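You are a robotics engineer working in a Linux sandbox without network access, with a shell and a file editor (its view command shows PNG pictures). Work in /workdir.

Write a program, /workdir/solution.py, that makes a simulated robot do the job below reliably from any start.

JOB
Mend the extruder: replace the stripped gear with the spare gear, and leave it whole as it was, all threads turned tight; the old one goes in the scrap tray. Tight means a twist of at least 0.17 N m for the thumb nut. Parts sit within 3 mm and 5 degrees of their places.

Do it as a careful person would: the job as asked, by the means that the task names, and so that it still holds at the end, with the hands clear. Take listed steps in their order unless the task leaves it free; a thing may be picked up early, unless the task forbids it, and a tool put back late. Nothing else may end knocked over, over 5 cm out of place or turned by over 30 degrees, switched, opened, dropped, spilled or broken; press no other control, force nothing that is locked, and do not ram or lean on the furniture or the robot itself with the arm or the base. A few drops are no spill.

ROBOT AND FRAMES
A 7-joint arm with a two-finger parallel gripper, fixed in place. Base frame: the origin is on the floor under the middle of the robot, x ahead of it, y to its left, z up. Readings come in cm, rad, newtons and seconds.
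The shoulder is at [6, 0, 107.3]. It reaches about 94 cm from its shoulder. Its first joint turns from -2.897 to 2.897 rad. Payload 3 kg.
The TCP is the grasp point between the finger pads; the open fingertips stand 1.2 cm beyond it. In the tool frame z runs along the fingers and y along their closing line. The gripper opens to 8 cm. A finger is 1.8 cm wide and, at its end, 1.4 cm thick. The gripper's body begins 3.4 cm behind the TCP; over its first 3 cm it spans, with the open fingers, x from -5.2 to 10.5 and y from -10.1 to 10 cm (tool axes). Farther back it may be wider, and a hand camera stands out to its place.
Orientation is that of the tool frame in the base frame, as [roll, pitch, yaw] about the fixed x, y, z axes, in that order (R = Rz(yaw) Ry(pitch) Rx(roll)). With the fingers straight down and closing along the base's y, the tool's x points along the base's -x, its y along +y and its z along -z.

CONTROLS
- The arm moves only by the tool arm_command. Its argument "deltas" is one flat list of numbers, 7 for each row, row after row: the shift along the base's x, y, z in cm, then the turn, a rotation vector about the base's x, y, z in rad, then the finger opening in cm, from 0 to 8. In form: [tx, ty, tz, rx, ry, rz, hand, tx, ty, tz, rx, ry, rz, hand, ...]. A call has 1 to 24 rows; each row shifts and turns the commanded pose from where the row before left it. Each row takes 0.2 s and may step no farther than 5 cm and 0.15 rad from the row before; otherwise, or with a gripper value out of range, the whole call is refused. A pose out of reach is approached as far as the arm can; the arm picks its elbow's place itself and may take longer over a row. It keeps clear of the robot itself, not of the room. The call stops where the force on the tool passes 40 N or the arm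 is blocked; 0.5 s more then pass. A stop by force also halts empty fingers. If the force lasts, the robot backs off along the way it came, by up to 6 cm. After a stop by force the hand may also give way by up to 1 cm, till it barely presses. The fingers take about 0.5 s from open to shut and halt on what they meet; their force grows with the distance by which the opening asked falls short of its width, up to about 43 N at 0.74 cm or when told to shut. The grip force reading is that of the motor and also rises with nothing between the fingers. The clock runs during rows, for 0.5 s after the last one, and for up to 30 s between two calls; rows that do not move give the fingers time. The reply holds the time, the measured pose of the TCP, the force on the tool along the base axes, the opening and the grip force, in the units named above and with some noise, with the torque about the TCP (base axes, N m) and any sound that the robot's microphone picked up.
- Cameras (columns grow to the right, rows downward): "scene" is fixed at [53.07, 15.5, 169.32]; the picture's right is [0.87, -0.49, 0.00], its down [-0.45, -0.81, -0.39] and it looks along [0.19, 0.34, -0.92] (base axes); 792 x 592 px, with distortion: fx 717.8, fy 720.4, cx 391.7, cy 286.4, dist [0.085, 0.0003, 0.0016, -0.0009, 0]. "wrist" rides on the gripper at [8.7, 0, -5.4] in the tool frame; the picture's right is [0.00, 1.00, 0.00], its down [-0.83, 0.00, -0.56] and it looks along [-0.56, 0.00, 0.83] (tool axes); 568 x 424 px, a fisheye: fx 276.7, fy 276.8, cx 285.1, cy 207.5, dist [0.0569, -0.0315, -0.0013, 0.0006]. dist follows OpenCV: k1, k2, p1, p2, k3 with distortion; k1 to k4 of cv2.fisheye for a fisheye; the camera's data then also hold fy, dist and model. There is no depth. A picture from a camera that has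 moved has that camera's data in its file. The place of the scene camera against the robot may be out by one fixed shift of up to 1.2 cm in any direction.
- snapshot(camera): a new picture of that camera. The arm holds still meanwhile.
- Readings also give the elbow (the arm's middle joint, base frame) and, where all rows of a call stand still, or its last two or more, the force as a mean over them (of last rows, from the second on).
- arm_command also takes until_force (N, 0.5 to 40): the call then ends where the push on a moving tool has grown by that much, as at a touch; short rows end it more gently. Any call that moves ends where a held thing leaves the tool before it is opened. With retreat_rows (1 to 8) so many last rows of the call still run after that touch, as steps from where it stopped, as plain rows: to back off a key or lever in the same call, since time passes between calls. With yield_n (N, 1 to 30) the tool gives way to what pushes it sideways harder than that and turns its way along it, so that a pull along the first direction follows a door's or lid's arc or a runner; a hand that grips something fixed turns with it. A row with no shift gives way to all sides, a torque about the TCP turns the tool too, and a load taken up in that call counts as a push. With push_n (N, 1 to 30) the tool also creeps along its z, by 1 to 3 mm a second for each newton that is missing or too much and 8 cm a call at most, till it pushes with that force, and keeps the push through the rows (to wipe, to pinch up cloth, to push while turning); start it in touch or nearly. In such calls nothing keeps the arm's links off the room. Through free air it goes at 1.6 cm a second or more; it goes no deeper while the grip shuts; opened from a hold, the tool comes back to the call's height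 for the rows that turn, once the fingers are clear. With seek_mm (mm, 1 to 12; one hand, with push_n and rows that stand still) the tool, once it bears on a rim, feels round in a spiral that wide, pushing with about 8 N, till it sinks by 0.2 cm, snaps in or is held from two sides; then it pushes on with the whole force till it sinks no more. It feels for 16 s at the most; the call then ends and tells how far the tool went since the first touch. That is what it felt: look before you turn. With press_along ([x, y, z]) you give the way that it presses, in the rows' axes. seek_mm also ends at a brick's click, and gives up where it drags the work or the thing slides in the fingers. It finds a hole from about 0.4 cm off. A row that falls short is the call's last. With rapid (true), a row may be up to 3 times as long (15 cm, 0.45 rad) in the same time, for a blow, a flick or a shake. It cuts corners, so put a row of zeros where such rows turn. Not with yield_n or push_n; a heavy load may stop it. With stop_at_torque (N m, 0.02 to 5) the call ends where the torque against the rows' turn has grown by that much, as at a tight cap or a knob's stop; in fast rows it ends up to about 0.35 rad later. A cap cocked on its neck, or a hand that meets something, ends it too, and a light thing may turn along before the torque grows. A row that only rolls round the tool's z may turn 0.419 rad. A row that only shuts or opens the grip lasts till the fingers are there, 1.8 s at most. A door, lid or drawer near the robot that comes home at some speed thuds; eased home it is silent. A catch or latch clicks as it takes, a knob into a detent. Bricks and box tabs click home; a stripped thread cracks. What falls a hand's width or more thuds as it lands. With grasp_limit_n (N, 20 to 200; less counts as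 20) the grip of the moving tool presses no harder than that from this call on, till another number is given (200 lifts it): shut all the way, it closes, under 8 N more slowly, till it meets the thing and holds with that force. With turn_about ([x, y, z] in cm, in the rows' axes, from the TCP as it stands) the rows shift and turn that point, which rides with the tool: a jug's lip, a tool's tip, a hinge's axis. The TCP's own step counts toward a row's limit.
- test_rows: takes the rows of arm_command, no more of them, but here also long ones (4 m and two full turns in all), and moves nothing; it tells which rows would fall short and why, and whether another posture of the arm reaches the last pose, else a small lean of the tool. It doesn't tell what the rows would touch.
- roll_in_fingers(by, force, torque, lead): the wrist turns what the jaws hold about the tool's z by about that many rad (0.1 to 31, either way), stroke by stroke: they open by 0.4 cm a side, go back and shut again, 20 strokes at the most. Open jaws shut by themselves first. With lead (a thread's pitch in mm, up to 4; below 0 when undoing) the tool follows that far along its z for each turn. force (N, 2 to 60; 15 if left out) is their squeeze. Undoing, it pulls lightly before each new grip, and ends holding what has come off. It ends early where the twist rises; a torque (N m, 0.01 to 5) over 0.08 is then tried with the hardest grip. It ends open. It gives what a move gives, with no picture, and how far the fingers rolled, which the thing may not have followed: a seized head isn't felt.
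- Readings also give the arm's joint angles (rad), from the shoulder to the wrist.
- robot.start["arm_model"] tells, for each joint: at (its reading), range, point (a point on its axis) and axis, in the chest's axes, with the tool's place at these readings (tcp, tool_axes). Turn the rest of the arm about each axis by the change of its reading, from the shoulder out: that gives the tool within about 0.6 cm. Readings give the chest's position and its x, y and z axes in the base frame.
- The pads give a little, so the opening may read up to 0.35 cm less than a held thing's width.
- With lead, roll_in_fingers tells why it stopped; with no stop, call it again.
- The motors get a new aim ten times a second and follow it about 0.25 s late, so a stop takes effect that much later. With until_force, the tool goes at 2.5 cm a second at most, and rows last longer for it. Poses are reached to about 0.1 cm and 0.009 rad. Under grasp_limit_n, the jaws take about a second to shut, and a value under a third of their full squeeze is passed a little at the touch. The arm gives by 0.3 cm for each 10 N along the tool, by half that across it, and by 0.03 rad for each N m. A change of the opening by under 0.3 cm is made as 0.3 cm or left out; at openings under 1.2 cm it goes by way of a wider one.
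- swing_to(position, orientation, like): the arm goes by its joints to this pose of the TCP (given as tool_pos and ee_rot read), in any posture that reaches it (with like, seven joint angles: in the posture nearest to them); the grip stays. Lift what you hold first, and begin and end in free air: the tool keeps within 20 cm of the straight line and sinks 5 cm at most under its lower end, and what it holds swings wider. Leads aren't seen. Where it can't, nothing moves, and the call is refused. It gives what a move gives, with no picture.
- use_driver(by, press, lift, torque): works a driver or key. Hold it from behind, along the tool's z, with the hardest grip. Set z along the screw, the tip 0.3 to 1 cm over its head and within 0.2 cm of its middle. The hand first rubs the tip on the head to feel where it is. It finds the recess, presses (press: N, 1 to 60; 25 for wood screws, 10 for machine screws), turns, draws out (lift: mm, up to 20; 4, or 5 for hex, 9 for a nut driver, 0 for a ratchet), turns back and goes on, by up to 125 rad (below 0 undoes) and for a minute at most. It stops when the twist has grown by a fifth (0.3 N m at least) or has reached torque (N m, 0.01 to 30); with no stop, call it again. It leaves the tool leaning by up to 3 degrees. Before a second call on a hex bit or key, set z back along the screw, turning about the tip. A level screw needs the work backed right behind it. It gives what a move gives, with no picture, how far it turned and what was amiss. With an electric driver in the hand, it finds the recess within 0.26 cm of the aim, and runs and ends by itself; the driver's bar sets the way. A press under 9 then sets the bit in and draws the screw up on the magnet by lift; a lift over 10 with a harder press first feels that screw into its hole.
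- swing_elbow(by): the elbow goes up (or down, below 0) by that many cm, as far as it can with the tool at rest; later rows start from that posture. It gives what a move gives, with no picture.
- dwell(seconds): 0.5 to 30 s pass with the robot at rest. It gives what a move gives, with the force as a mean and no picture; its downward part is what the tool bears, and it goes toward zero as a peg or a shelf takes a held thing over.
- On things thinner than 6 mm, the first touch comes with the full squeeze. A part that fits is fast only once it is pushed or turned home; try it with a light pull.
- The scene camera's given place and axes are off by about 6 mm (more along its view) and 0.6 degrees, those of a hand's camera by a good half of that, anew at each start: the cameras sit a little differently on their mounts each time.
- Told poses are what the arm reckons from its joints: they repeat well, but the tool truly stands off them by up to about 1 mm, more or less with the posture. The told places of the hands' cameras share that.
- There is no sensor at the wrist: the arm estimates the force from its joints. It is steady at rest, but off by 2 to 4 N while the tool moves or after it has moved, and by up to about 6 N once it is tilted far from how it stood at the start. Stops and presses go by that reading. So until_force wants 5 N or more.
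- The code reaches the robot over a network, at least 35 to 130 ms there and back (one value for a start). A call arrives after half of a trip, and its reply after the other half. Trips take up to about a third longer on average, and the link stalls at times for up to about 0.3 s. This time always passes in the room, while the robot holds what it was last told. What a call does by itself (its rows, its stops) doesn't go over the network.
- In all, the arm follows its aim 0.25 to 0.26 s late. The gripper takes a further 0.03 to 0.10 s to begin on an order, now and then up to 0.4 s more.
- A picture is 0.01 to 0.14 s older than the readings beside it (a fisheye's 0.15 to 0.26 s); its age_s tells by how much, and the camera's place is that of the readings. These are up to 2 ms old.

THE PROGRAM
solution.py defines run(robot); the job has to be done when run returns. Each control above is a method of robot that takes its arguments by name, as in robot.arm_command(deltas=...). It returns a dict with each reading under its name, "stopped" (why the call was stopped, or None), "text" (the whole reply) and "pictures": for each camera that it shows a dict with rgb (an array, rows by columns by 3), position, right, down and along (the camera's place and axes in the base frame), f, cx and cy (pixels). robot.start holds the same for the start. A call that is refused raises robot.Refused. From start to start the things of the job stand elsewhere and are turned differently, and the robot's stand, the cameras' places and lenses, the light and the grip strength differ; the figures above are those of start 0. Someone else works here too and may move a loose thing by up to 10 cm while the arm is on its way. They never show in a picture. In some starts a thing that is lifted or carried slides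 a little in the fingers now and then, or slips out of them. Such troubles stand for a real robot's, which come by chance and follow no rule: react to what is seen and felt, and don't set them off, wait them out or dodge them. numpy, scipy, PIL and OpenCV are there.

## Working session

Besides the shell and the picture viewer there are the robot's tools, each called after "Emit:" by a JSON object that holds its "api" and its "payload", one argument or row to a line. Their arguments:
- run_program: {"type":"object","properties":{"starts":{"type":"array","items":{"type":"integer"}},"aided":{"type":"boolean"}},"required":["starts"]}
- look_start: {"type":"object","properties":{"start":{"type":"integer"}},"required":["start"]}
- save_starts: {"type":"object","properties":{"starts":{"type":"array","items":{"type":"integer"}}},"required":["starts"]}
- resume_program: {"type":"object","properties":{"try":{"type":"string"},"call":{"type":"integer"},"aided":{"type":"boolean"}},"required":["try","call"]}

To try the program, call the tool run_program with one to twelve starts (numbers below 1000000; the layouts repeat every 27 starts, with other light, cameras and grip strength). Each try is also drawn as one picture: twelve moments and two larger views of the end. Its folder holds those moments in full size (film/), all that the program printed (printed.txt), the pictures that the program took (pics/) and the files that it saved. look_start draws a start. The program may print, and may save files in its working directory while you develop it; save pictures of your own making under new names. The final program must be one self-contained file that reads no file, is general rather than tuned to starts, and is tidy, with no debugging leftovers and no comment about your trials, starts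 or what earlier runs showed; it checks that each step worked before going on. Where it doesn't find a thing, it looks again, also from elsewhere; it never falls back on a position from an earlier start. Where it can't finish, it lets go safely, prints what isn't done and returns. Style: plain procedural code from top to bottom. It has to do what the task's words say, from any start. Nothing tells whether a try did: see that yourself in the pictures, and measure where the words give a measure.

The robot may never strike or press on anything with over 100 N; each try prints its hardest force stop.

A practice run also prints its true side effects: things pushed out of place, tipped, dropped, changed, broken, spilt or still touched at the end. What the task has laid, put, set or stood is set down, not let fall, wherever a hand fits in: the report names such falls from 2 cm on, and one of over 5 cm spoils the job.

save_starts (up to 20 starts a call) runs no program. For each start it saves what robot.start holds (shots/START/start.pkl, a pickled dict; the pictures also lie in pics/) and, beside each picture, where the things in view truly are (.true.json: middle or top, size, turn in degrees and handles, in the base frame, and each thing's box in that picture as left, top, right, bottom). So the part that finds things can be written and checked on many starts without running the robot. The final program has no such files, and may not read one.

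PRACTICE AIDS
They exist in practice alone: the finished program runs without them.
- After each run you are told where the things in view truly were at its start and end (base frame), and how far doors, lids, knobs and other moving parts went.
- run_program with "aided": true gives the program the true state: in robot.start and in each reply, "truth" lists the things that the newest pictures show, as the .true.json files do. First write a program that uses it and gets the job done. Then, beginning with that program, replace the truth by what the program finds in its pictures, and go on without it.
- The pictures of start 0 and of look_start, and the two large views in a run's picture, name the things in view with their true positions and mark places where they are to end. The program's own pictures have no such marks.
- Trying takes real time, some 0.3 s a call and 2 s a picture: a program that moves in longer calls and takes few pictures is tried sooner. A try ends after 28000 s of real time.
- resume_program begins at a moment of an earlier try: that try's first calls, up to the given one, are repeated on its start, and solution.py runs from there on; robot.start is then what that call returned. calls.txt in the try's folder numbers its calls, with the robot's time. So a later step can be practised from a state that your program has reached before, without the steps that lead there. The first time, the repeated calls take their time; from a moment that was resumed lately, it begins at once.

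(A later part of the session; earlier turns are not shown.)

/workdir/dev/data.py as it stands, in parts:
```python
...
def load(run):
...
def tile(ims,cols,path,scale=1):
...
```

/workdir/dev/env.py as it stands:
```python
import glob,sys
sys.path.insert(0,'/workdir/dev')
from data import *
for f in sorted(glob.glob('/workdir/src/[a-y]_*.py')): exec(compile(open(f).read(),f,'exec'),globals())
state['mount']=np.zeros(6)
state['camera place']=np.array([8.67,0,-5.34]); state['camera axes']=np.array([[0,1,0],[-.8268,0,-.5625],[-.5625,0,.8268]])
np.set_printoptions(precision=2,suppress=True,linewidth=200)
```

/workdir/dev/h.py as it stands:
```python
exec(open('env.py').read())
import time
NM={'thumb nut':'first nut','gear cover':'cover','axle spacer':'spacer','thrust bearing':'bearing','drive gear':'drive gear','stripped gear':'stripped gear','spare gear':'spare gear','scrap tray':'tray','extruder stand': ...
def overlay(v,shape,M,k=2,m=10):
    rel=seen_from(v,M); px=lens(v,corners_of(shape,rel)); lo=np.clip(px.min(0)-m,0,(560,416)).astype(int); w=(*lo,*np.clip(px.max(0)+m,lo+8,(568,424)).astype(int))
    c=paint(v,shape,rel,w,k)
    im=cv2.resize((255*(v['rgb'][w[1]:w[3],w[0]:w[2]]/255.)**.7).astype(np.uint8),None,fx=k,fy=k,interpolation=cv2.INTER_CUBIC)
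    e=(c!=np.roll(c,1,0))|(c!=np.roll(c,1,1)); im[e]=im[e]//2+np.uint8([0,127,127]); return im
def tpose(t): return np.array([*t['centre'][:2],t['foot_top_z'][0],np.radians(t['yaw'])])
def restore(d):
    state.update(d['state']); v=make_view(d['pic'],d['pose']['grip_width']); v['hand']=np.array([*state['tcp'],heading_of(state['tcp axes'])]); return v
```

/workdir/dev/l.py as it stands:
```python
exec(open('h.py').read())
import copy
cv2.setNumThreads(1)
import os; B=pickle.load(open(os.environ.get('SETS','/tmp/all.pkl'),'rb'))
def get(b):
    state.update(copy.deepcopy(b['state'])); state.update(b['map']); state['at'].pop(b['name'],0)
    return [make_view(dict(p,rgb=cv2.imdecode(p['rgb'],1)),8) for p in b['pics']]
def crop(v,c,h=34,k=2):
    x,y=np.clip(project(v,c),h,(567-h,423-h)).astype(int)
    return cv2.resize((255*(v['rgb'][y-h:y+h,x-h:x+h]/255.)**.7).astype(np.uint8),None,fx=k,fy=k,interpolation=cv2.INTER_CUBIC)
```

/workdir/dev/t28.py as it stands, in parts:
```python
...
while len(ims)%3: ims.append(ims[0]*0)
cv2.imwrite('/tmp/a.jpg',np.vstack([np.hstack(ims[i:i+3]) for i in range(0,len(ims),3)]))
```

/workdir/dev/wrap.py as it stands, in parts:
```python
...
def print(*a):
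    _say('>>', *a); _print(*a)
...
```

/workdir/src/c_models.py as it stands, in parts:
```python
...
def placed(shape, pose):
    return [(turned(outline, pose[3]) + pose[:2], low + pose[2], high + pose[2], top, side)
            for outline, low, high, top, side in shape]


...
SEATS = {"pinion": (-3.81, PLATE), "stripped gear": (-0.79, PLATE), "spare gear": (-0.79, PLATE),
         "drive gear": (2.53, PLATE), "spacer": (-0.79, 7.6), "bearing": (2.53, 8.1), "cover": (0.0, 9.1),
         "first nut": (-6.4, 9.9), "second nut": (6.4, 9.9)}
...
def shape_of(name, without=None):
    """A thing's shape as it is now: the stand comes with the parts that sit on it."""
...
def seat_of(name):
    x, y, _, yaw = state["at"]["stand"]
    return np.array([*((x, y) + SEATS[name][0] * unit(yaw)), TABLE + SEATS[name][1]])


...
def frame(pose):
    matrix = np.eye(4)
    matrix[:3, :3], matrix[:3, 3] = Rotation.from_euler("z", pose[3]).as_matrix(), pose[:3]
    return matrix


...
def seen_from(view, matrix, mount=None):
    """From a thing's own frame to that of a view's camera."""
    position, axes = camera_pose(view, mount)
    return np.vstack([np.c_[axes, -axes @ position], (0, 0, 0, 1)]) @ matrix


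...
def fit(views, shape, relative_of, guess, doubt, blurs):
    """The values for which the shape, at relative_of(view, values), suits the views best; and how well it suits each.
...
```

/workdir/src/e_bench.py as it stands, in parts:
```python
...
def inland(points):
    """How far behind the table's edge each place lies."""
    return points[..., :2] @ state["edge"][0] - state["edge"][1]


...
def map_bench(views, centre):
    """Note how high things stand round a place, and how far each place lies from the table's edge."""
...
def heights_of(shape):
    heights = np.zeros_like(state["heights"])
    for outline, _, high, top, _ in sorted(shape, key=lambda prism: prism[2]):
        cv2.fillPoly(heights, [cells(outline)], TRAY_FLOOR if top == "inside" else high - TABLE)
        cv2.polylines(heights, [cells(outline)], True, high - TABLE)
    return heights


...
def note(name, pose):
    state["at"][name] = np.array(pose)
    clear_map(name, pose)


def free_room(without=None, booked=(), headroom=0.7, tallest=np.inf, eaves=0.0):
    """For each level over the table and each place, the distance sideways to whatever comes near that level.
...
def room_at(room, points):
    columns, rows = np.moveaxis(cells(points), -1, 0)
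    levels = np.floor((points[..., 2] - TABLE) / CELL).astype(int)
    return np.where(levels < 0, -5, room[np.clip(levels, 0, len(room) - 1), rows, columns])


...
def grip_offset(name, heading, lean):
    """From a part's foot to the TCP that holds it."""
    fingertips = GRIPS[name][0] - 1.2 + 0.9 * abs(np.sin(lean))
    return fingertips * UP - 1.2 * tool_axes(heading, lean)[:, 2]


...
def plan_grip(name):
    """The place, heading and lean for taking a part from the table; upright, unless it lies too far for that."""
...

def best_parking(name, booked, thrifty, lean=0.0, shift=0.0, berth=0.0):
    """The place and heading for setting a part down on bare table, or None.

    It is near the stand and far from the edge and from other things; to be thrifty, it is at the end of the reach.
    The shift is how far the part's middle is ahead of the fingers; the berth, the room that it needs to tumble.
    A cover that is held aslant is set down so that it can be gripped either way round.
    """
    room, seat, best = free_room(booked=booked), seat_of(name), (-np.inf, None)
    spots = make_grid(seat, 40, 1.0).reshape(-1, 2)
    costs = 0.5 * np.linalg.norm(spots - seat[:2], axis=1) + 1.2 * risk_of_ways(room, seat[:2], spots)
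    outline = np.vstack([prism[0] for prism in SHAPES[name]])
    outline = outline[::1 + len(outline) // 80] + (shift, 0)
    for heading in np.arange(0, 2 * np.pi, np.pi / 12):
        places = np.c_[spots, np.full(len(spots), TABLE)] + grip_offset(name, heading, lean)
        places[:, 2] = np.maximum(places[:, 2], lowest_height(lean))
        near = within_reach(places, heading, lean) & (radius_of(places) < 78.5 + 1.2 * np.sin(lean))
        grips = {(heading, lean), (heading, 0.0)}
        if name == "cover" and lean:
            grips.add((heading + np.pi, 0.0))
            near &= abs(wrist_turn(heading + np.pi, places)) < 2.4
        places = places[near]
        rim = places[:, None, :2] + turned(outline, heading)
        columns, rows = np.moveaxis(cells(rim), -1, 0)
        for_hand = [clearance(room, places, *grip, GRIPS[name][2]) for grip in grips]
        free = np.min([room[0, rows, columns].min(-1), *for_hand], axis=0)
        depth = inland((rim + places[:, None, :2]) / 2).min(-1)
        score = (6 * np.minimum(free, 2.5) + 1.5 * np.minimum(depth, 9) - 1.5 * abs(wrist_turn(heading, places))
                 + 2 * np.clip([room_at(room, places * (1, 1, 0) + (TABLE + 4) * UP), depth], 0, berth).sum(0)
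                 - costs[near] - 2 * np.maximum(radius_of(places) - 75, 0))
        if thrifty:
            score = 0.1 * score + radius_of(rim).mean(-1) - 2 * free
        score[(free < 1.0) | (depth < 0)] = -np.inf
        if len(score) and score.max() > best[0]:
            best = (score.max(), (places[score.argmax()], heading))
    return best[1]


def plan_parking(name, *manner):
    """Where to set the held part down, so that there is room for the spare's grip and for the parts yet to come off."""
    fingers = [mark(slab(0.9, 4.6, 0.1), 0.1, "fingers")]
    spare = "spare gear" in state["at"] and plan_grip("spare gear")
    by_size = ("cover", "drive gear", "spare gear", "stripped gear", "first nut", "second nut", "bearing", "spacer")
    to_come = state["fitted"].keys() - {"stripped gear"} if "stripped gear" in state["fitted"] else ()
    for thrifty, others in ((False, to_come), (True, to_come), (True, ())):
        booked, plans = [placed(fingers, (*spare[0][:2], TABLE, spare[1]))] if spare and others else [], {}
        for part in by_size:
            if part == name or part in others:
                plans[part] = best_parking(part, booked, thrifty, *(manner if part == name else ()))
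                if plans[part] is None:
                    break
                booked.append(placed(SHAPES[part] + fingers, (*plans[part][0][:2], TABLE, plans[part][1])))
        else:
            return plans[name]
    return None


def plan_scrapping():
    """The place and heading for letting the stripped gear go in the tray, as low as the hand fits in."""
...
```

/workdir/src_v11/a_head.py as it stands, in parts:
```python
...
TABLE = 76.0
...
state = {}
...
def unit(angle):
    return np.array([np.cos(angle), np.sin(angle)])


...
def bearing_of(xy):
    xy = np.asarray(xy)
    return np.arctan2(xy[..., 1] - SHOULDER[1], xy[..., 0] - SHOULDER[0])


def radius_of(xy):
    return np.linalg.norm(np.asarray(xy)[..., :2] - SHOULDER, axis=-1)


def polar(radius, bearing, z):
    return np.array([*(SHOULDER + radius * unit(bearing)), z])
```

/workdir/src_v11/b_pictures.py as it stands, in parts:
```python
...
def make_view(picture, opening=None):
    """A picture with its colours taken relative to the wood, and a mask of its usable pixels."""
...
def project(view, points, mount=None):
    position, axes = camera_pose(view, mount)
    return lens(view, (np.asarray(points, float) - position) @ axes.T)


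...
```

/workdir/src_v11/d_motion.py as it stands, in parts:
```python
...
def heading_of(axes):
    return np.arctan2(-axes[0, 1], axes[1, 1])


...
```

```bash
cd /workdir && ls runs/035_start422/pics | grep png | tr '\n' ' '; echo; cat runs/035_start422/pics/$(ls runs/035_start422/pics | grep wrist.json | sed -n 2p); echo; ls runs/035_start417/pics | grep png | tail -50 | tr '\n' ' '; grep -E "parking|>>|done (park|scrap)" runs/036_start422/trace.txt | cut -c1-150 | head -40; cat dev/data.py; ls dev/*.py | tr '\n' ' '
```

```text
000_scene.png 000_wrist.png 007_wrist.png 009_wrist.png 012_wrist.png 014_wrist.png 016_wrist.png 019_wrist.png 021_wrist.png 024_wrist.png 026_wrist.png 029_wrist.png 037_wrist.png 042_wrist.png 046_wrist.png 056_wrist.png 063_wrist.png 066_wrist.png 068_wrist.png 071_wrist.png 105_wrist.png 108_wrist.png 110_wrist.png 112_wrist.png 118_wrist.png 122_wrist.png 175_wrist.png 182_wrist.png 232_wrist.png 238_wrist.png 
{"position": [33.34, 48.53, 113.97], "right": [-0.8713, 0.4907, -0.0043], "down": [0.4751, 0.8457, 0.2432], "along": [0.1229, 0.2098, -0.97], "f": 276.7, "cx": 285.1, "cy": 207.5, "fy": 276.8, "dist": [0.0569, -0.0315, -0.0013, 0.0006], "model": "fisheye", "age_s": 0.204}
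351_wrist.png 366_wrist.png 375_wrist.png 379_wrist.png 385_wrist.png 393_wrist.png 414_wrist.png 420_wrist.png 425_wrist.png 440_wrist.png 453_wrist.png 457_wrist.png 463_wrist.png 477_wrist.png 487_wrist.png 491_wrist.png 496_wrist.png 510_wrist.png 520_wrist.png 524_wrist.png 529_wrist.png 542_wrist.png 544_wrist.png 547_wrist.png 549_wrist.png 552_wrist.png 554_wrist.png 556_wrist.png 558_wrist.png 560_wrist.png 562_wrist.png 564_wrist.png 566_wrist.png 569_wrist.png 573_wrist.png 575_wrist.png 577_wrist.png 579_wrist.png 584_wrist.png 586_wrist.png 588_wrist.png 590_wrist.png 594_wrist.png 596_wrist.png 598_wrist.png 600_wrist.png 605_wrist.png 607_wrist.png 609_wrist.png 611_wrist.png 51 104s parking spare gear (array([75.6, 27.6, 78.7]), '1.57 lean -0.45')
55 119s >> Trying again: the spare gear slipped from the fingers.
90 194s parking spare gear (array([74.6, 28.1, 78.9]), '3.14 lean -1.00')
124 270s parking spare gear (array([74.7, 28.1, 78.7]), '3.14 lean -0.90')
185 424s parking first nut (array([75.1, 36.4, 77.6]), '1.83 lean 0.00')
196 446s done park first nut  [75.08 36.43 83.5 ] 
235 552s parking second nut (array([80.1, 23.4, 77.6]), '2.09 lean 0.00')
246 575s done park second nut  [80.11 23.45 83.61] 
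258 594s >> Trying again: the cover slipped from the fingers.
282 637s parking cover (array([49.1, 52.4, 77.4]), '2.36 lean 0.00')
293 659s done park cover  [49.1  52.44 83.26] 
305 679s parking spacer (array([81.6, 19. , 77.4]), '1.57 lean 0.00')
316 703s done park spacer  [81.67 19.06 83.31] 
328 724s parking bearing (array([56.7, 59.4, 77.4]), '5.50 lean 0.00')
339 749s done park bearing  [56.71 59.42 83.24] 
352 774s parking drive gear (array([70.7, 33.4, 78.5]), '1.57 lean 0.00')
363 794s done park drive gear  [70.7  33.49 84.49] 
393 844s done scrap stripped gear  [50.13 62.91 84.44] share 0.63
588 1162s >> Trying again: the second nut slipped from the fingers.
727 1478s >> The extruder is mended.
import pickle, numpy as np, cv2
def load(run):
    L=pickle.load(open(f'/workdir/runs/{run}/log.pkl','rb'))
    out=[]; last=None
    for i,(t,r) in enumerate(L):
        if 'tool_pos' in r: last=r
        if r.get('pictures'):
            for cam,pic in r['pictures'].items():
                if pic['rgb'].ndim<3: pic=dict(pic,rgb=cv2.imdecode(pic['rgb'],1))
                out.append(dict(i=i,tag=t,cam=cam,pic=pic,truth=r.get('truth',[]),pose=last,state=r.get('state')))
    return out
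def th(d,name):
    return [t for t in d['truth'] if t['name']==name and 'centre' in t]
def tile(ims,cols,path,scale=1):
    ims=[np.dstack([i]*3) if i.ndim==2 else i for i in ims]
    ims=[np.clip(i,0,255).astype(np.uint8) for i in ims]
    h=max(i.shape[0] for i in ims); w=max(i.shape[1] for i in ims)
    ims=[np.pad(i,((0,h-i.shape[0]+2),(0,w-i.shape[1]+2),(0,0))) for i in ims]
    while len(ims)%cols: ims.append(ims[0]*0)
    im=np.vstack([np.hstack(ims[k:k+cols]) for k in range(0,len(ims),cols)])
    if scale!=1: im=cv2.resize(im,None,fx=scale,fy=scale,interpolation=cv2.INTER_AREA if scale<1 else cv2.INTER_CUBIC)
    cv2.imwrite(path,im[...,::-1],[cv2.IMWRITE_JPEG_QUALITY,92])
dev/bench.py dev/calls.py dev/cam.py dev/data.py dev/e1.py dev/e10.py dev/e11.py dev/e12.py dev/e13.py dev/e2.py dev/e3.py dev/e4.py dev/e5.py dev/e6.py dev/e7.py dev/e8.py dev/e9.py dev/env.py dev/fk.py dev/h.py dev/inject.py dev/l.py dev/lib0.py dev/lib1.py dev/mk2.py dev/mkb.py dev/mkl.py dev/mkres.py dev/mont.py dev/res.py dev/s1.py dev/t10.py dev/t11.py dev/t12.py dev/t13.py dev/t14.py dev/t15.py dev/t16.py dev/t17.py dev/t18.py dev/t19.py dev/t2.py dev/t20.py dev/t21.py dev/t22.py dev/t23.py dev/t24.py dev/t25.py dev/t26.py dev/t27.py dev/t28.py dev/t29.py dev/t3.py dev/t30.py dev/t30b.py dev/t31.py dev/t32.py dev/t4.py dev/t5.py dev/t6.py dev/t7.py dev/t8.py dev/t9.py dev/t_edge.py dev/wrap.py 
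```

```bash
cd /workdir && grep -E "parking|>>" runs/036_start417/trace.txt | cut -c1-150 | head -40; cat dev/t16.py; grep -c . runs/035_start417/calls.txt; sed -n 1,5p runs/035_start417/calls.txt
```

```text
71 169s parking first nut (array([53.2, 58.2, 77.6]), '6.02 lean 0.00')
121 290s parking second nut (array([77.5, 22.4, 77.6]), '1.83 lean 0.00')
144 332s parking cover (array([72.9, 31.8, 77.4]), '1.31 lean 0.00')
167 377s parking spacer (array([53.3, 61.3, 77.4]), '1.57 lean 0.00')
190 419s parking bearing (array([48.7, 48. , 77.4]), '2.62 lean 0.00')
213 461s parking drive gear (array([63.7, 33. , 78.5]), '1.31 lean 0.00')
272 561s >> Trying again: the spare gear slipped from the fingers.
433 830s >> Trying again: the cover slipped from the fingers.
612 1208s >> The extruder is mended.
exec(open('l.py').read())
ims=[]
for k in map(int,sys.argv[1:]):
    b=B[k]; t=b['true']; n=b['name']; V=get(b); state['fitted'].pop(n,0); state['held']=None; state['heading']=0.; state['lean']=0.
    state['heights']=state['heights'].copy()
    M=make_out(V,n,b['at'])
    if M is None: M=frame((*t['centre'][:2],76,0))
    clear_map(n,upright_pose(M)); c=(M@(*widest_of(n)[0],1))[:3]
    shapes=[placed(shape_of(m),p) for m,p in state['at'].items() if m!=n]
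    H=np.max([state['heights'],*map(heights_of,shapes)],0)
    im=cv2.applyColorMap(np.uint8(np.clip(H*20+(H>0)*30,0,255)),cv2.COLORMAP_INFERNO); r=radius_of(state['grid'])
    im[abs(r-80)<.25]=(0,255,0); im[abs(state['grid']@state['edge'][0]-state['edge'][1])<.25]=(255,255,0)
    for p in cells(corners_of(toothless(n),M)): im[p[1],p[0]]=255
    x,y=cells(c); im=cv2.copyMakeBorder(im,40,40,40,40,0)[y:y+80,x:x+80][::-1]
    im=cv2.resize(im,None,fx=3,fy=3,interpolation=0); cv2.putText(im,'%d r%.0f'%(k,radius_of(c)),(2,14),0,.5,(255,255,255))
    ims.append(np.vstack([im,np.hstack([cv2.resize(crop(v,c,40),(120,120))[...,::-1] for v in V[:2]])]))
while len(ims)%5: ims.append(ims[0]*0)
cv2.imwrite('/tmp/o.png',np.vstack([np.hstack(ims[i:i+5]) for i in range(0,len(ims),5)]))
558
1 6.2 s arm_command
2 7.4 s arm_command
3 8.3 s swing_to
4 10.8 s arm_command
5 10.9 s snapshot
```

```bash
cd /workdir/dev && export OMP_NUM_THREADS=1 OPENBLAS_NUM_THREADS=1 && cat > u.py <<'E'
# offline replay of a try without log: pictures only
exec(open('h.py').read())
import json,os,copy
def pics(run):
    out={}
    for f in sorted(glob.glob(f'/workdir/runs/{run}/pics/*_wrist.json')):
        p=json.load(open(f)); p['rgb']=cv2.imread(f[:-4]+'png')[...,::-1].copy(); out[int(os.path.basename(f)[:-11])]=p
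    return out
def tcp_of(p):
    A=np.array([p['right'],p['down'],p['along']]); axes=A.T@state['camera axes']
    return np.array(p['position'])-axes@state['camera place'],axes
def view_of(p,op=8):
    v=make_view(p,op); t,a=tcp_of(p); v['hand']=np.array([*t,heading_of(a)]); return v
def rebuild(P,stand):
    K=sorted(P)[1:11]; V=[view_of(P[k]) for k in K]
    state.update(mount=np.zeros(6),at={},held=None,fallen=None,edge=None,heading=0.,lean=0.,opening=8.)
    state['fitted']={n:0. for n in SEATS if n!='spare gear'}; state['raised']={n:0. for n in SEATS}; state['tried grips']=[]
    values=[*stand,0,0,0,0,0,0]
    for blurs in ((5,5,3.5,3.5,2,2),(3.5,2,2,1.2,1.2)):
        values,sh=fit(V[5:],shape_of('stand'),lambda view,values:seen_from(view,frame(values[:4]),values[4:]),values,[1,1,0,.1,.3,.3,.6,.006,.006,.006],blurs)
    state['at']['stand'],state['mount']=values[:4],values[4:]; map_bench(V,values[:4]); return V
def mapim(booked=(),k=5,half=36):
    shapes=[placed(shape_of(m),p) for m,p in state['at'].items()]
    H=np.max([state['heights'],*map(heights_of,shapes)],0)
    im=cv2.applyColorMap(np.uint8(np.clip(H*20+(H>0)*40,0,255)),cv2.COLORMAP_INFERNO); r=radius_of(state['grid'])
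    for s in booked: im[heights_of(s)>0]=(255,160,0)
    im[abs(r-78.5)<.25]=(0,255,0); im[abs(inland(state['grid']))<.25]=(255,255,0)
    c=len(im)//2; im=im[c-2*half:c+2*half,c-2*half:c+2*half][::-1]
    return cv2.resize(im,None,fx=k,fy=k,interpolation=0)
E
cat > t33.py <<'E'
exec(open('u.py').read())
P=pics('035_start422'); V=rebuild(P,[64.1,47.4,76,np.radians(-51)]); print(state['at'],state['edge'])
for k in sorted(P)[11:]: t,a=tcp_of(P[k]); print(k,t,'%.2f'%heading_of(a),end=' | ')
note('tray',[50.2,63,76,np.radians(-45)]); note('spare gear',[80,43.2,76,0.1])
a=mapim(k=3); note('spare gear',[75.6,28.1,76,0])
pickle.dump(state,open('/tmp/st422.pkl','wb'))
print(); print('grip',plan_grip('spare gear'))
for n in ('first nut','second nut','cover'):
    del state['fitted'][n]; r=plan_parking(n,0.); print(n,r)
    if r: note(n,[*r[0][:2],76,r[1]])
b=mapim(k=3); cv2.imwrite('/tmp/o.png',np.hstack([a,b]))
E
python3 t33.py
```

```text
{'stand': array([64.11, 47.43, 76.  , -0.89])} (array([0.7 , 0.71]), np.float64(70.48955907389694))
37 [48.52 60.81 90.98] 0.96 | 42 [71.6  38.47 91.04] 0.52 | 46 [71.7  38.27 90.91] 0.52 | 56 [79.47 42.86 84.72] -2.77 | 63 [71.83 40.34 92.04] -0.98 | 66 [69.09 36.92 92.06] 0.42 | 68 [73.2  37.1  92.03] 1.93 | 71 [77.   40.85 92.04] -2.86 | 105 [74.74 29.84 92.  ] -1.12 | 108 [73.7  27.54 92.03] 0.28 | 110 [76.06 26.17 91.96] 1.78 | 112 [77.61 28.36 91.99] -3.00 | 118 [72.86 26.9  90.99] 0.39 | 122 [60.13 52.41 91.03] -0.74 | 175 [75.11 37.48 83.51] 2.61 | 182 [68.01 42.36 91.05] -0.90 | 232 [77.16 32.48 83.6 ] 1.57 | 238 [64.08 47.43 91.  ] 2.25 | 
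grip (array([75.6, 28.1, 78.4]), np.float64(-0.2617993877991494), 0.0)
first nut (array([39.1 , 61.42, 77.55]), np.float64(1.0471975511965976))
second nut (array([80.12, 24.44, 77.55]), np.float64(2.617993877991494))
cover (array([49.11, 52.43, 77.36]), np.float64(2.356194490192345))
```

View /tmp/o.png

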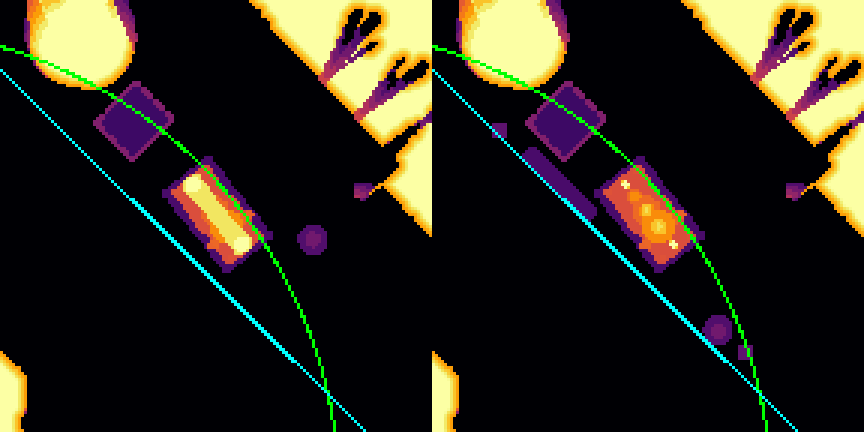

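```bash
cd /workdir/dev && export OMP_NUM_THREADS=1 OPENBLAS_NUM_THREADS=1 && cat > t34.py <<'E'
exec(open('u.py').read())
P=pics('035_start417'); V=rebuild(P,[64.9,47.8,76,np.radians(-43)]); print(state['at'],state['edge'])
for k in [k for k in sorted(P) if 500<k<570]: t,a=tcp_of(P[k]); print(k,t,'%.2f inl %.1f'%(heading_of(a),inland(t)),end=' | ')
ims=[]
n,d=state['edge']; along=np.array([-n[1],n[0]])
for k in (520,524,529,542,544,547):
    v=view_of(P[k]); im=(255*(v['rgb']/255.)**.8).astype(np.uint8).copy()
    for off,c in ((0,(0,255,255)),(-2,(255,0,0))):
        pts=np.c_[(d+off)*n+np.arange(-70,40,3)[:,None]*along,np.full(37,76.)]
        for p in project(v,pts): cv2.circle(im,(int(p[0]),int(p[1])),1,c,-1)
    cv2.putText(im,str(k),(5,20),0,.6,(0,255,0)); ims.append(im)
tile(ims,3,'/tmp/a.jpg',.8)
E
python3 t34.py; grep -n snapshot ../runs/035_start417/calls.txt | tail -36 | head -12;  sed -n 480,500p ../runs/035_start417/calls.txt
```

```text
{'stand': array([64.92, 47.8 , 76.  , -0.75])} (array([0.71, 0.7 ]), np.float64(60.761361390952175))
510 [64.83 47.74 91.04] 2.39 inl 18.9 | 520 [64.92 47.62 90.95] 2.38 inl 18.9 | 524 [74.74 21.55 91.01] 0.31 inl 7.6 | 529 [77.57 22.47 83.5 ] 0.36 inl 10.3 | 542 [76.81 24.27 91.96] -1.19 inl 11.0 | 544 [75.6 22.  92. ] 0.20 inl 8.5 | 547 [77.85 20.51 92.06] 1.71 inl 9.1 | 549 [79.55 22.55 92.03] -3.08 inl 11.7 | 552 [ 37.3   53.52 106.02] 1.04 inl 3.4 | 554 [ 43.27  30.27 105.97] 0.68 inl -8.7 | 556 [ 64.84  19.57 105.99] 0.32 inl -0.8 | 558 [ 63.9   35.66 106.05] 0.55 inl 9.8 | 560 [ 52.77  49.35 105.99] 0.81 inl 11.5 | 562 [66.4  48.08 91.99] -0.85 inl 20.3 | 564 [64.05 44.39 91.97] 0.55 inl 16.0 | 566 [68.05 45.08 92.04] 2.05 inl 19.4 | 569 [71.41 49.19 91.96] -2.73 inl 24.6 | 436:436 858.9 s snapshot
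440:440 865.6 s snapshot
445:445 875.0 s snapshot
459:459 898.2 s snapshot
468:468 911.8 s snapshot
472:472 919.6 s snapshot
477:477 927.3 s snapshot
490:490 946.8 s snapshot
492:492 950.4 s snapshot
494:494 954.2 s snapshot
496:496 958.0 s snapshot
499:499 981.5 s snapshot
480 931.2 s arm_command
481 934.5 s arm_command
482 935.7 s arm_command
483 936.9 s arm_command
484 938.2 s arm_command
485 940.3 s arm_command
486 941.3 s arm_command
487 942.1 s arm_command
488 943.1 s arm_command
489 946.7 s arm_command
490 946.8 s snapshot
491 950.3 s arm_command
492 950.4 s snapshot
493 954.0 s arm_command
494 954.2 s snapshot
495 957.8 s arm_command
496 958.0 s snapshot
497 959.0 s arm_command
498 981.4 s arm_command
499 981.5 s snapshot
500 984.2 s arm_command
```

View /tmp/a.jpg

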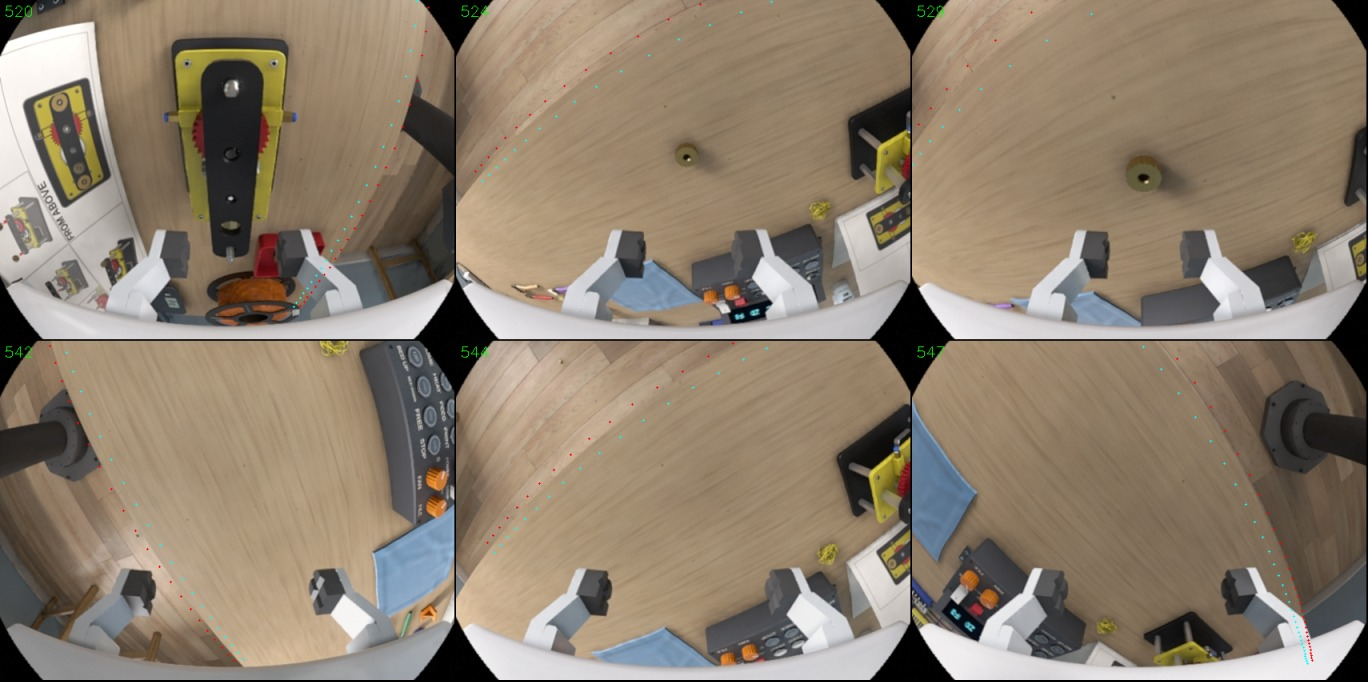

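```bash
cd /workdir/dev && export OMP_NUM_THREADS=1 OPENBLAS_NUM_THREADS=1 && cat t17.py inject.py; ls ../runs | sed 's/_start.*//' | uniq -c | tr '\n' ' '
```

```text
exec(open('env.py').read())
import re
NM = {'first nut': 'thumb nut', 'second nut': 'thumb nut', 'cover': 'gear cover', 'spacer': 'axle spacer', 'bearing': 'thrust bearing'}
for run in sys.argv[1:]:
    tr=open(f'/workdir/runs/{run}/trace.txt').read(); L=None
    for m in re.finditer(r'^(\d+) \d+s >> Trying again: the (.*) slipped',tr,re.M):
        L=L or pickle.load(open(f'/workdir/runs/{run}/log.pkl','rb'))
        i=int(m[1]); n=m[2]; st=[r['state'] for t,r in L[:i] if 'state' in r][-1]['at']['stand']; W=lambda p:turned(np.array(p[:2])-st[:2],-st[3]).round(1)
        T=[q for t,r in L[i:i+14] if r.get('pictures') for q in r.get('truth',[]) if q['name']==NM.get(n,n) and 'centre' in q]
        print(run,n,L[i][0][-30:],'tcp',W(L[i][1]['tool_pos']),L[i][1]['tool_pos'][2],'->',[(W(q['centre']),q['centre'][2],q['tilt'],round(q['yaw']-np.degrees(st[3]))) for q in T[:2 if 'nut' in n else 1]])

# ======== injected slips
_follow = follow
_inj = {'rng': None, 'held': None, 'left': np.inf}
def follow(waypoints, **options):
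    if _inj['rng'] is None and abs(state['mount'][0]) > 0: _inj['rng'] = np.random.default_rng(int(abs(state['mount'][0]) * 1e6))
    if state['held'] != _inj['held']:
        _inj['held'] = state['held']; rng = _inj['rng']
        small = state['held'] in ('first nut', 'second nut', 'spacer', 'bearing')
        _inj['left'] = rng.uniform(0, 26) if state['held'] and state['fallen'] is None and rng.random() < (0.45 if small else 0.35) else np.inf
    if state['held'] and np.isfinite(_inj['left']):
        p = state['aim']
        for k, w in enumerate(waypoints):
            _inj['left'] -= np.linalg.norm(w[0] - p) * (1 if w[0][2] > 87 else 0.3); p = w[0]
            if _inj['left'] < 0:
                _inj['left'] = np.inf
                if k and _follow(waypoints[:k], **options): return 'x'
                name, state['held'] = state['held'], None
                _follow([(*w[:3], min(state['reading']['grip_width'] + 1.6, 8))] * 4); _follow([(*w[:3], 0)])
                state['held'] = name
                s = state['at']['stand']; _say('>> INJECT', name, turned(p[:2] - s[:2], -s[3]).round(1), 'z %.1f' % p[2])
                if has_slipped(): raise Mishap('slip')
                return _follow(waypoints[k:], **options)
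    return _follow(waypoints, **options)
_print2 = print
def print(*a):
    _say('>>', *a)
    if not a[0].startswith('Trying'): _print(*a)
      1 003       1 004       1 005       1 006       1 007       1 008       1 009       6 010       9 011       3 012      12 013      12 014      12 015      12 016       3 017      12 018       6 020       2 021       2 022       3 023       1 024       1 025      12 026      12 027       1 028       1 029       1 030       1 031       1 032      12 033      12 034      12 035       2 036 
```

```bash
cd /workdir/dev && export OMP_NUM_THREADS=1 OPENBLAS_NUM_THREADS=1 && cat > t35.py <<'E'
exec(open('env.py').read())
import re,os
NM = {'first nut': 'thumb nut', 'second nut': 'thumb nut', 'cover': 'gear cover', 'spacer': 'axle spacer', 'bearing': 'thrust bearing'}
rows=[]
for d in sorted(glob.glob('/workdir/runs/0[1-3][0-9]_*')):
    if not os.path.exists(d+'/trace.txt') or not os.path.exists(d+'/log.pkl'): continue
    tr=open(d+'/trace.txt').read(); L=None
    for m in re.finditer(r'^(\d+) \d+s >> (?:Trying again: (?:the (.*) slipped)|INJECT (\D+?) \[)',tr,re.M):
        L=L or pickle.load(open(d+'/log.pkl','rb'))
        i=int(m[1]); n=m[2] or m[3]; p=np.array(L[i][1]['tool_pos']); q0=next(np.array(r['tool_pos']) for t,r in L[i-1::-1] if 'tool_pos' in r)
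        S=[r['state'] for t,r in L[:i] if 'state' in r]
        if not S: continue
        st=S[-1]
        if 'stand' not in st.get('at',{}): continue
        T=[q for t,r in L[i:i+14] if r.get('pictures') for q in r.get('truth',[]) if q['name']==NM.get(n,n) and 'centre' in q]
        if 'nut' in n:
            other='second nut' if n=='first nut' else 'first nut'; state.update(st)
            o=seat_of(other)[:2] if other in st['fitted'] else st['at'].get(other,seat_of(other))[:2]
            T=[q for q in T if np.linalg.norm(q['centre'][:2]-o)>1.5]
        q=T[0] if T else None
        dist=q and np.linalg.norm(q['centre'][:2]-p[:2])
        rows.append((bool(m[2]),n,dist,q and q['tilt'],p[2],np.linalg.norm(p[:2]-st['at']['stand'][:2])))
        if m[2]: print(d[-12:],n,L[i][0].split('/',1)[0][:8],L[i][0].split('/')[-2:],'dz %.0f dxy %.0f z %.0f'%(p[2]-q0[2],np.linalg.norm((p-q0)[:2]),p[2]),'->',q and ('%.1f'%dist,q['centre'][2],q['tilt']))
pickle.dump(rows,open('/tmp/slips.pkl','wb'))
E
python3 t35.py | sed "s/'//g"
```

```text
s/012_start7 first nut park:fir [travel, move] dz -0 dxy 11 z 91 -> (9.6, 76.7, 180)
/013_start18 cover take_off [take_off:cover, feel_to] dz 3 dxy 0 z 90 -> (0.1, 85.5, 0)
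/013_start25 bearing park:bea [travel, move] dz 0 dxy 22 z 91 -> None
s/013_start4 stripped gear scrap:st [travel, feel_to] dz -6 dxy 0 z 85 -> (0.1, 77.4, 0)
016_start102 second nut park:sec [travel, move] dz 0 dxy 11 z 91 -> (7.9, 76.7, 0)
/016_start96 spare gear put_on:s [rise, move] dz 12 dxy 0 z 91 -> (0.5, 77.0, 0)
018_start113 stripped gear get_rid_ [scrap:stripped gear, feel_to] dz -5 dxy 0 z 80 -> (0.5, 77.4, 0)
018_start117 first nut park:fir [travel, move] dz -0 dxy 5 z 91 -> (11.0, 77.2, 90)
018_start122 drive gear put_on:d [rise, move] dz 11 dxy 0 z 89 -> (0.1, 77.2, 0)
018_start134 cover park:cov [travel, feel_to] dz -6 dxy 0 z 85 -> (0.1, 76.4, 0)
026_start136 second nut retrieve [travel, feel_to] dz -5 dxy 0 z 86 -> (0.5, 77.2, 90)
026_start136 second nut retrieve [salvage, feel_to] dz 7 dxy 0 z 85 -> (4.6, 76.7, 180)
026_start136 second nut stand_do [travel, feel_to] dz -4 dxy 0 z 87 -> None
026_start142 second nut park:sec [travel, move] dz 0 dxy 0 z 91 -> (0.1, 76.7, 0)
026_start150 spare gear retrieve [travel, move] dz 0 dxy 0 z 91 -> (0.2, 77.5, 15)
027_start233 first nut park:fir [travel, move] dz 0 dxy 6 z 91 -> (2.7, 86.6, 0)
027_start233 drive gear retrieve [travel, move] dz 0 dxy 3 z 91 -> None
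027_start234 second nut park:sec [travel, move] dz 0 dxy 0 z 91 -> (0.4, 87.2, 0)
027_start234 drive gear put_on:d [rise, move] dz 10 dxy 0 z 89 -> (0.1, 77.2, 0)
028_start224 cover retrieve [feel_to, feel_way] dz 11 dxy 0 z 89 -> (7.1, 76.4, 180)
028_start224 cover retrieve [feel_to, feel_way] dz 7 dxy 0 z 85 -> (6.0, 77.5, 90)
031_start233 stripped gear recover [feel_to, feel_way] dz -0 dxy 0 z 91 -> None
033_start277 second nut put_on:s [rise, move] dz 9 dxy 0 z 87 -> (3.9, 76.7, 180)
033_start277 first nut put_on:f [rise, move] dz 13 dxy 0 z 91 -> (0.2, 76.7, 0)
033_start277 first nut put_on:f [rise, move] dz 8 dxy 0 z 85 -> (0.9, 76.7, 0)
033_start280 second nut retrieve [travel, move] dz -0 dxy 0 z 91 -> (12.0, 76.7, 180)
033_start286 drive gear put_on:d [thread_on, move] dz 0 dxy 0 z 89 -> (1.3, 84.8, 78)
033_start289 spacer park:spa [travel, move] dz 0 dxy 9 z 91 -> (2.0, 76.7, 0)
033_start289 cover put_on:c [rise, move] dz 9 dxy 0 z 87 -> (0.5, 76.4, 0)
036_start417 spare gear put_on:s [rise, move] dz 12 dxy 0 z 90 -> (0.3, 77.0, 0)
036_start417 cover put_on:c [rise, move] dz 13 dxy 0 z 91 -> (0.3, 76.4, 0)
036_start422 spare gear get_read [travel, move] dz -0 dxy 0 z 91 -> (7.0, 77.0, 180)
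036_start422 cover take_off [feel_to, feel_way] dz 4 dxy 0 z 91 -> (0.1, 85.5, 0)
036_start422 second nut put_on:s [travel, move] dz 0 dxy 11 z 91 -> (2.0, 76.7, 0)
```

```bash
cd /workdir/dev && export OMP_NUM_THREADS=1 OPENBLAS_NUM_THREADS=1 && cat > mk3.py <<'E'
# benches (map, stand, tray, spare) of all logged runs -> /tmp/benches.pkl
exec(open('u.py').read())
out=[]
for d in sorted(glob.glob('/workdir/runs/0[1-3][0-9]_*'))[int(sys.argv[1])::2]:
    run=d.split('/')[-1]
    if int(run[:3]) in (34,35):
        continue
    if int(run[:3]) not in (13,14,16,18,26,27,33,36) or not os.path.exists(d+'/log.pkl'): continue
    D=load(run); first=[q for q in D if 'get_to_know' in q['tag']][-10:]
    try: st=[q for q in D if '/find' in q['tag'] or q['tag'].startswith('find')][0]['state']
    except IndexError: continue
    state.update(copy.deepcopy(st)); state['at']={'stand':st['at']['stand']}; state['edge']=None
    T={}
    for q in D[:14]:
        for t in q['truth']:
            if 'centre' in t: T.setdefault(t['name'],t)
    map_bench([make_view(q['pic'],8) for q in first],st['at']['stand'])
    out.append(dict(run=run,layout=int(run.split('start')[1])%27,grid=state['grid'],heights=state['heights'],edge=state['edge'],stand=st['at']['stand'],T=T))
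pickle.dump(out,open(f'/tmp/benches{sys.argv[1]}.pkl','wb'))
E
python3 mk3.py 0 & python3 mk3.py 1; wait; cat > t36.py <<'E'
exec(open('u.py').read())
BB=sum([pickle.load(open(f'/tmp/benches{k}.pkl','rb')) for k in (0,1)],[]); print(len(BB))
by={}
for b in BB:
    t=b['T'].get('tangled failed print')
    if not t: continue
    n=unit(np.radians(t['yaw'])+np.pi/2); d=np.array(t['centre'][:2])@n-28.5; al=np.array([-n[1],n[0]]); foot=b['stand'][:2]-(b['stand'][:2]@n-d)*n
    state['edge']=b['edge']; by.setdefault(b['layout'],[]).append(('%.0f'%(d-6*n[0]),-inland(foot+np.array([[-22],[0],[22]])*al)))
for k in sorted(by): print(k,by[k][0][0],' '.join(str(x[1].round(1)) for x in by[k]))
E
python3 t36.py
```

```text
83
0 60 [1.8 1.8 1.7] [1.5 1.6 1.7] [1.9 1.8 1.7] [1.6 1.6 1.5]
1 50 [1.4 1.5 1.7] [1.7 1.7 1.7] [1.7 1.7 1.7] [1.7 1.9 2. ]
2 40 [1.5 1.6 1.6]
3 50 [2.3 2.2 2.1] [2.5 2.3 2.1] [2.1 1.9 1.8]
4 60 [2.1 2.  1.9] [2.3 2.1 1.8] [1.5 1.6 1.7] [2.4 2.3 2.2]
5 43 [2.2 1.8 1.4] [1.9 1.4 0.9] [1.4 1.5 1.7]
6 50 [1.7 1.5 1.4] [1.1 1.1 1.2] [1.5 1.5 1.5] [2.2 2.1 1.9]
7 50 [1.9 1.7 1.5] [1.9 2.  2. ] [1.7 1.5 1.4] [2.  2.2 2.4]
8 55 [2.1 2.1 2.1] [1.7 1.7 1.7] [1.5 1.5 1.5]
9 55 [1.3 1.7 2.1] [2. 2. 2.] [2.1 1.8 1.4] [1.7 1.6 1.4]
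10 28 [1.2 1.4 1.6] [1.6 1.6 1.5] [1.6 1.7 1.9] [1.6 1.8 1.9]
11 60 [2.2 2.3 2.3] [2.2 2.  1.9] [2.3 2.4 2.4]
12 55 [2.3 2.  1.8] [2.2 2.2 2.1] [2.1 2.  2. ] [1.7 1.7 1.6]
13 50 [1.8 2.  2.1] [1.6 1.9 2.2] [1.8 2.1 2.3]
14 55 [1.5 1.3 1.2] [2.3 2.  1.7] [2.2 2.1 2. ]
15 45 [2.1 1.8 1.6] [2.2 1.8 1.4] [1.8 1.8 1.8] [1.6 1.6 1.6]
16 40 [1.1 1.2 1.2] [1.4 1.6 1.8] [1.5 1.8 2.1] [1.4 1.3 1.1]
17 65 [1.9 1.8 1.8] [1.9 2.  2.1] [1.8 1.9 2. ] [1.5 1.5 1.4]
18 55 [1.8 2.  2.2] [1.8 1.9 2.1] [1.8 1.8 1.7]
19 50 [2.1 1.9 1.7] [2.1 1.8 1.4] [1.9 1.6 1.2] [1.6 1.7 1.7]
20 55 [1.8 1.7 1.7] [1.4 1.7 2.1] [1.8 1.7 1.7]
21 55 [1.3 1.6 2. ] [1.9 1.9 1.9]
22 44 [1.4 1.5 1.6] [1.5 1.6 1.6]
23 55 [2.1 1.8 1.4] [1.9 1.7 1.5]
24 50 [1.7 2.  2.2]
25 29 [2.3 1.7 1.2]
26 65 [1.5 1.7 1.9] [2.1 1.9 1.8]
```

```bash
cd /workdir && python3 - <<'E'
def sub(f,a,b):
    s=open(f).read(); assert s.count(a)==1,(f,a,s.count(a)); open(f,'w').write(s.replace(a,b))
f='src/e_bench.py'
sub(f,'def best_parking(name, booked, thrifty, lean=0.0, shift=0.0, berth=0.0):','def best_parking(name, booked, thrifty, slack, lean=0.0, shift=0.0, berth=0.0):')
sub(f,'''    The shift is how far''','''    The slack is how much of the usual margins to other things, to the edge and to the reach may be used up.
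    The shift is how far''')
sub(f,'(radius_of(places) < 78.5 + 1.2 * np.sin(lean))','(radius_of(places) < 78.5 + slack + 1.2 * np.sin(lean))')
sub(f,'score[(free < 1.0) | (depth < 0)] = -np.inf','score[(free < 1.0 - 0.4 * slack) | (depth < -0.8 * slack)] = -np.inf')
sub(f,'''    for thrifty, others in ((False, to_come), (True, to_come), (True, ())):''','''    for thrifty, slack, others in ((False, 0, to_come), (True, 0, to_come), (False, 1, to_come), (True, 1, to_come),
                                   (True, 1, to_come & {"cover", "drive gear"}), (True, 1, ())):''')
sub(f,'best_parking(part, booked, thrifty, *(manner','best_parking(part, booked, thrifty, slack, *(manner')
sub(f,'if "stripped gear" in state["fitted"] else ()','if "stripped gear" in state["fitted"] else set()')
E
cd dev && export OMP_NUM_THREADS=1 OPENBLAS_NUM_THREADS=1 && cat > t37.py <<'E'
# dry run of the parking sequence with jitter and moved things
exec(open('u.py').read())
cv2.setNumThreads(1)
if os.environ.get('OLD'): exec(open('/workdir/src_v11/e_bench.py').read())
BB=sum([pickle.load(open(f'/tmp/benches{k}.pkl','rb')) for k in (0,1)],[])
lay=[int(x) for x in sys.argv[2].split(',')]; N=int(sys.argv[3]); rng=np.random.default_rng(int(sys.argv[1]))
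_bp=best_parking; last={}
def best_parking(name,booked,*a):
    last['mode']=a[:1] if os.environ.get('OLD') else a[:2]; last['n']=last.get('n',0)+1; return _bp(name,booked,*a)
def park_dry(n,lean=0.):
    last['n']=0; t0=time.time(); r=plan_parking(n,lean)
    if r: note(n,[*(r[0]-grip_offset(n,r[1],lean))[:2],76,r[1]])
    return r, '%s %s i%.0f%s'%(n[:3],''.join(str(int(x)) for x in last['mode']),inland(r[0]) if r else 0,'' if r else ' NONE'), time.time()-t0
ims=[]
for L in lay:
  Bs=[b for b in BB if b['layout']==L]
  for k in range(N):
    b=Bs[k%len(Bs)]
    state.update(grid=b['grid'],heights=b['heights'].copy(),edge=(b['edge'][0],b['edge'][1]+rng.normal(0,.25)),at={},held=None,fallen=None,heading=0.,lean=0.)
    state['fitted']={n:0. for n in SEATS if n!='spare gear'}
    note('stand',b['stand'].copy())
    tr=b['T']['scrap tray'] if 'scrap tray' in b['T'] else None
    note('tray',[*tr['centre'][:2],76,np.radians(tr['yaw'])]); sp=b['T']['spare gear']; note('spare gear',[*sp['centre'][:2],76,np.radians(sp['yaw'])])
    moved=''
    if k>=N//2:
        for _ in range(50):
            p=state['at']['spare gear']+(*(rng.uniform(4,10)*unit(rng.uniform(0,7))),0,0); room=free_room('spare gear')
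            if room_at(room,p[:3]+.1)>3.5 and inland(p)>1.5 and radius_of(p)<87: note('spare gear',p); moved='moved'; break
    home=state['at']['stand'].copy(); far=max(radius_of(seat_of(n)) for n in ('first nut','second nut'))-79.
    work=polar(radius_of(home)-max(far,0),bearing_of(home),TABLE); state['at']['stand'][:3]=work; plan=plan_grip('spare gear'); state['at']['stand'][:3]=home[:3]
    out=[]; T=0
    if plan is None or plan[2]:
        plan=plan_grip('spare gear'); del state['at']['spare gear']; r,s,t=park_dry('spare gear',plan[2] if plan else -.6); out.append(s); T=max(T,t)
    if np.linalg.norm(work[:2]-home[:2])>=.8: note('stand',[*work,home[3]])
    for n in ["first nut", "second nut", "cover", "spacer", "bearing", "drive gear"]:
        state['at']['stand'][:2]+=rng.normal(0,.12,2); del state['fitted'][n]; r,s,t=park_dry(n); out.append(s); T=max(T,t)
        if not r: break
    else:
        ims.append(mapim(k=2,half=34)); del state['fitted']['stripped gear']
        if not plan_scrapping(): out.append('NOSCRAP')
        for n in ["spare gear","drive gear","bearing","spacer","cover","second nut","first nut"]:
            p=plan_grip(n) if n in state['at'] else None
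            if not p or p[2]: out.append('GRIP %s %s'%(n,p and p[2]))
            state['at'].pop(n,0); state['fitted'][n]=0.
    print(L,moved,' | '.join(out),'%.0fs'%T,flush=True)
if ims: tile([i[...,::-1] for i in ims[:15]],5,'/tmp/a%s.jpg'%sys.argv[1])
E
OLD=1 timeout 570 python3 t37.py 1 17,26 8 > /tmp/o1.txt & timeout 570 python3 t37.py 2 17,26 8 > /tmp/o2.txt; wait; cat /tmp/o1.txt; echo; cat /tmp/o2.txt
```

```text
17  spa 1 i6 | fir 0 i11 | sec 0 i1 | cov 0 i1 | spa 0 i1 | bea 0 i1 | dri 0 i4 5s
17  spa 1 i1 | fir 0 i3 | sec 0 i1 | cov 0 i8 | spa 0 i1 | bea 0 i1 | dri 0 i3 6s
17  spa 1 i1 | fir 0 i6 | sec 0 i1 | cov 0 i7 | spa 0 i0 | bea 0 i1 | dri 0 i3 6s
17  spa 1 i1 | fir 0 i8 | sec 0 i1 | cov 0 i1 | spa 0 i1 | bea 0 i6 | dri 0 i9 7s
17 moved spa 1 i8 | fir 1 i1 | sec 0 i1 | cov 0 i5 | spa 1 i11 | bea 0 i3 | dri 1 i0 NONE 6s
17 moved spa 1 i7 | fir 1 i10 | sec 1 i6 | cov 1 i4 | spa 1 i1 | bea 1 i1 | dri 1 i0 NONE 4s
17 moved spa 1 i1 | fir 1 i11 | sec 1 i9 | cov 0 i2 | spa 0 i1 | bea 0 i3 | dri 0 i2 5s
17 moved spa 1 i2 | fir 0 i1 | sec 0 i1 | cov 0 i3 | spa 0 i11 | bea 0 i1 | dri 0 i8 6s
26  fir 0 i11 | sec 0 i7 | cov 0 i1 | spa 0 i1 | bea 0 i2 | dri 0 i1 3s
26  fir 0 i11 | sec 0 i6 | cov 0 i1 | spa 0 i1 | bea 0 i2 | dri 0 i3 3s
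26  fir 0 i11 | sec 0 i7 | cov 0 i1 | spa 0 i1 | bea 0 i2 | dri 0 i1 3s
26  fir 0 i11 | sec 0 i5 | cov 0 i1 | spa 0 i1 | bea 0 i1 | dri 0 i1 3s
26 moved spa 0 i4 | fir 0 i9 | sec 0 i3 | cov 0 i5 | spa 0 i1 | bea 1 i8 | dri 0 i1 3s
26 moved fir 0 i9 | sec 0 i1 | cov 0 i4 | spa 0 i8 | bea 0 i2 | dri 0 i2 3s
26 moved spa 0 i1 | fir 0 i3 | sec 0 i1 | cov 0 i5 | spa 0 i5 | bea 0 i1 | dri 0 i7 4s
26 moved spa 0 i1 | fir 0 i1 | sec 1 i6 | cov 0 i6 | spa 0 i6 | bea 0 i11 | dri 0 i2 5s

17  spa 10 i1 | fir 10 i2 | sec 10 i1 | cov 10 i7 | spa 10 i1 | bea 00 i1 | dri 00 i3 7s
17  spa 10 i1 | fir 00 i5 | sec 00 i11 | cov 00 i1 | spa 00 i0 | bea 00 i2 | dri 00 i9 7s
17  spa 01 i1 | fir 01 i10 | sec 01 i3 | cov 01 i5 | spa 01 i0 | bea 01 i1 | dri 01 i8 8s
17  spa 10 i2 | fir 00 i1 | sec 00 i1 | cov 00 i8 | spa 00 i2 | bea 00 i5 | dri 00 i2 7s
17 moved fir 00 i1 | sec 00 i1 | cov 00 i1 | spa 10 i1 | bea 10 i3 | dri 00 i5 3s
17 moved spa 01 i1 | fir 10 i1 | sec 10 i10 | cov 10 i8 | spa 00 i1 | bea 00 i2 | dri 00 i3 7s
17 moved spa 01 i0 | fir 10 i1 | sec 01 i0 | cov 10 i8 | spa 00 i10 | bea 00 i2 | dri 00 i3 8s
17 moved spa 10 i2 | fir 00 i1 | sec 00 i1 | cov 00 i1 | spa 00 i9 | bea 00 i5 | dri 00 i8 7s
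26  fir 00 i11 | sec 00 i7 | cov 00 i1 | spa 00 i8 | bea 00 i3 | dri 00 i2 3s
26  fir 00 i11 | sec 00 i6 | cov 00 i1 | spa 00 i6 | bea 00 i2 | dri 00 i3 3s
26  fir 00 i9 | sec 00 i7 | cov 00 i1 | spa 00 i1 | bea 00 i2 | dri 00 i2 3s
26  fir 00 i11 | sec 10 i1 | cov 00 i1 | spa 00 i4 | bea 00 i5 | dri 00 i2 5s
26 moved fir 10 i9 | sec 00 i8 | cov 00 i2 | spa 00 i1 | bea 00 i5 | dri 00 i1 6s
26 moved spa 00 i4 | fir 10 i3 | sec 00 i1 | cov 00 i5 | spa 00 i8 | bea 00 i1 | dri 00 i10 6s
26 moved spa 00 i1 | fir 00 i1 | sec 00 i1 | cov 00 i5 | spa 00 i1 | bea 00 i4 | dri 00 i8 3s
26 moved spa 00 i1 | fir 00 i1 | sec 00 i1 | cov 00 i8 | spa 00 i4 | bea 00 i2 | dri 00 i10 3s
```

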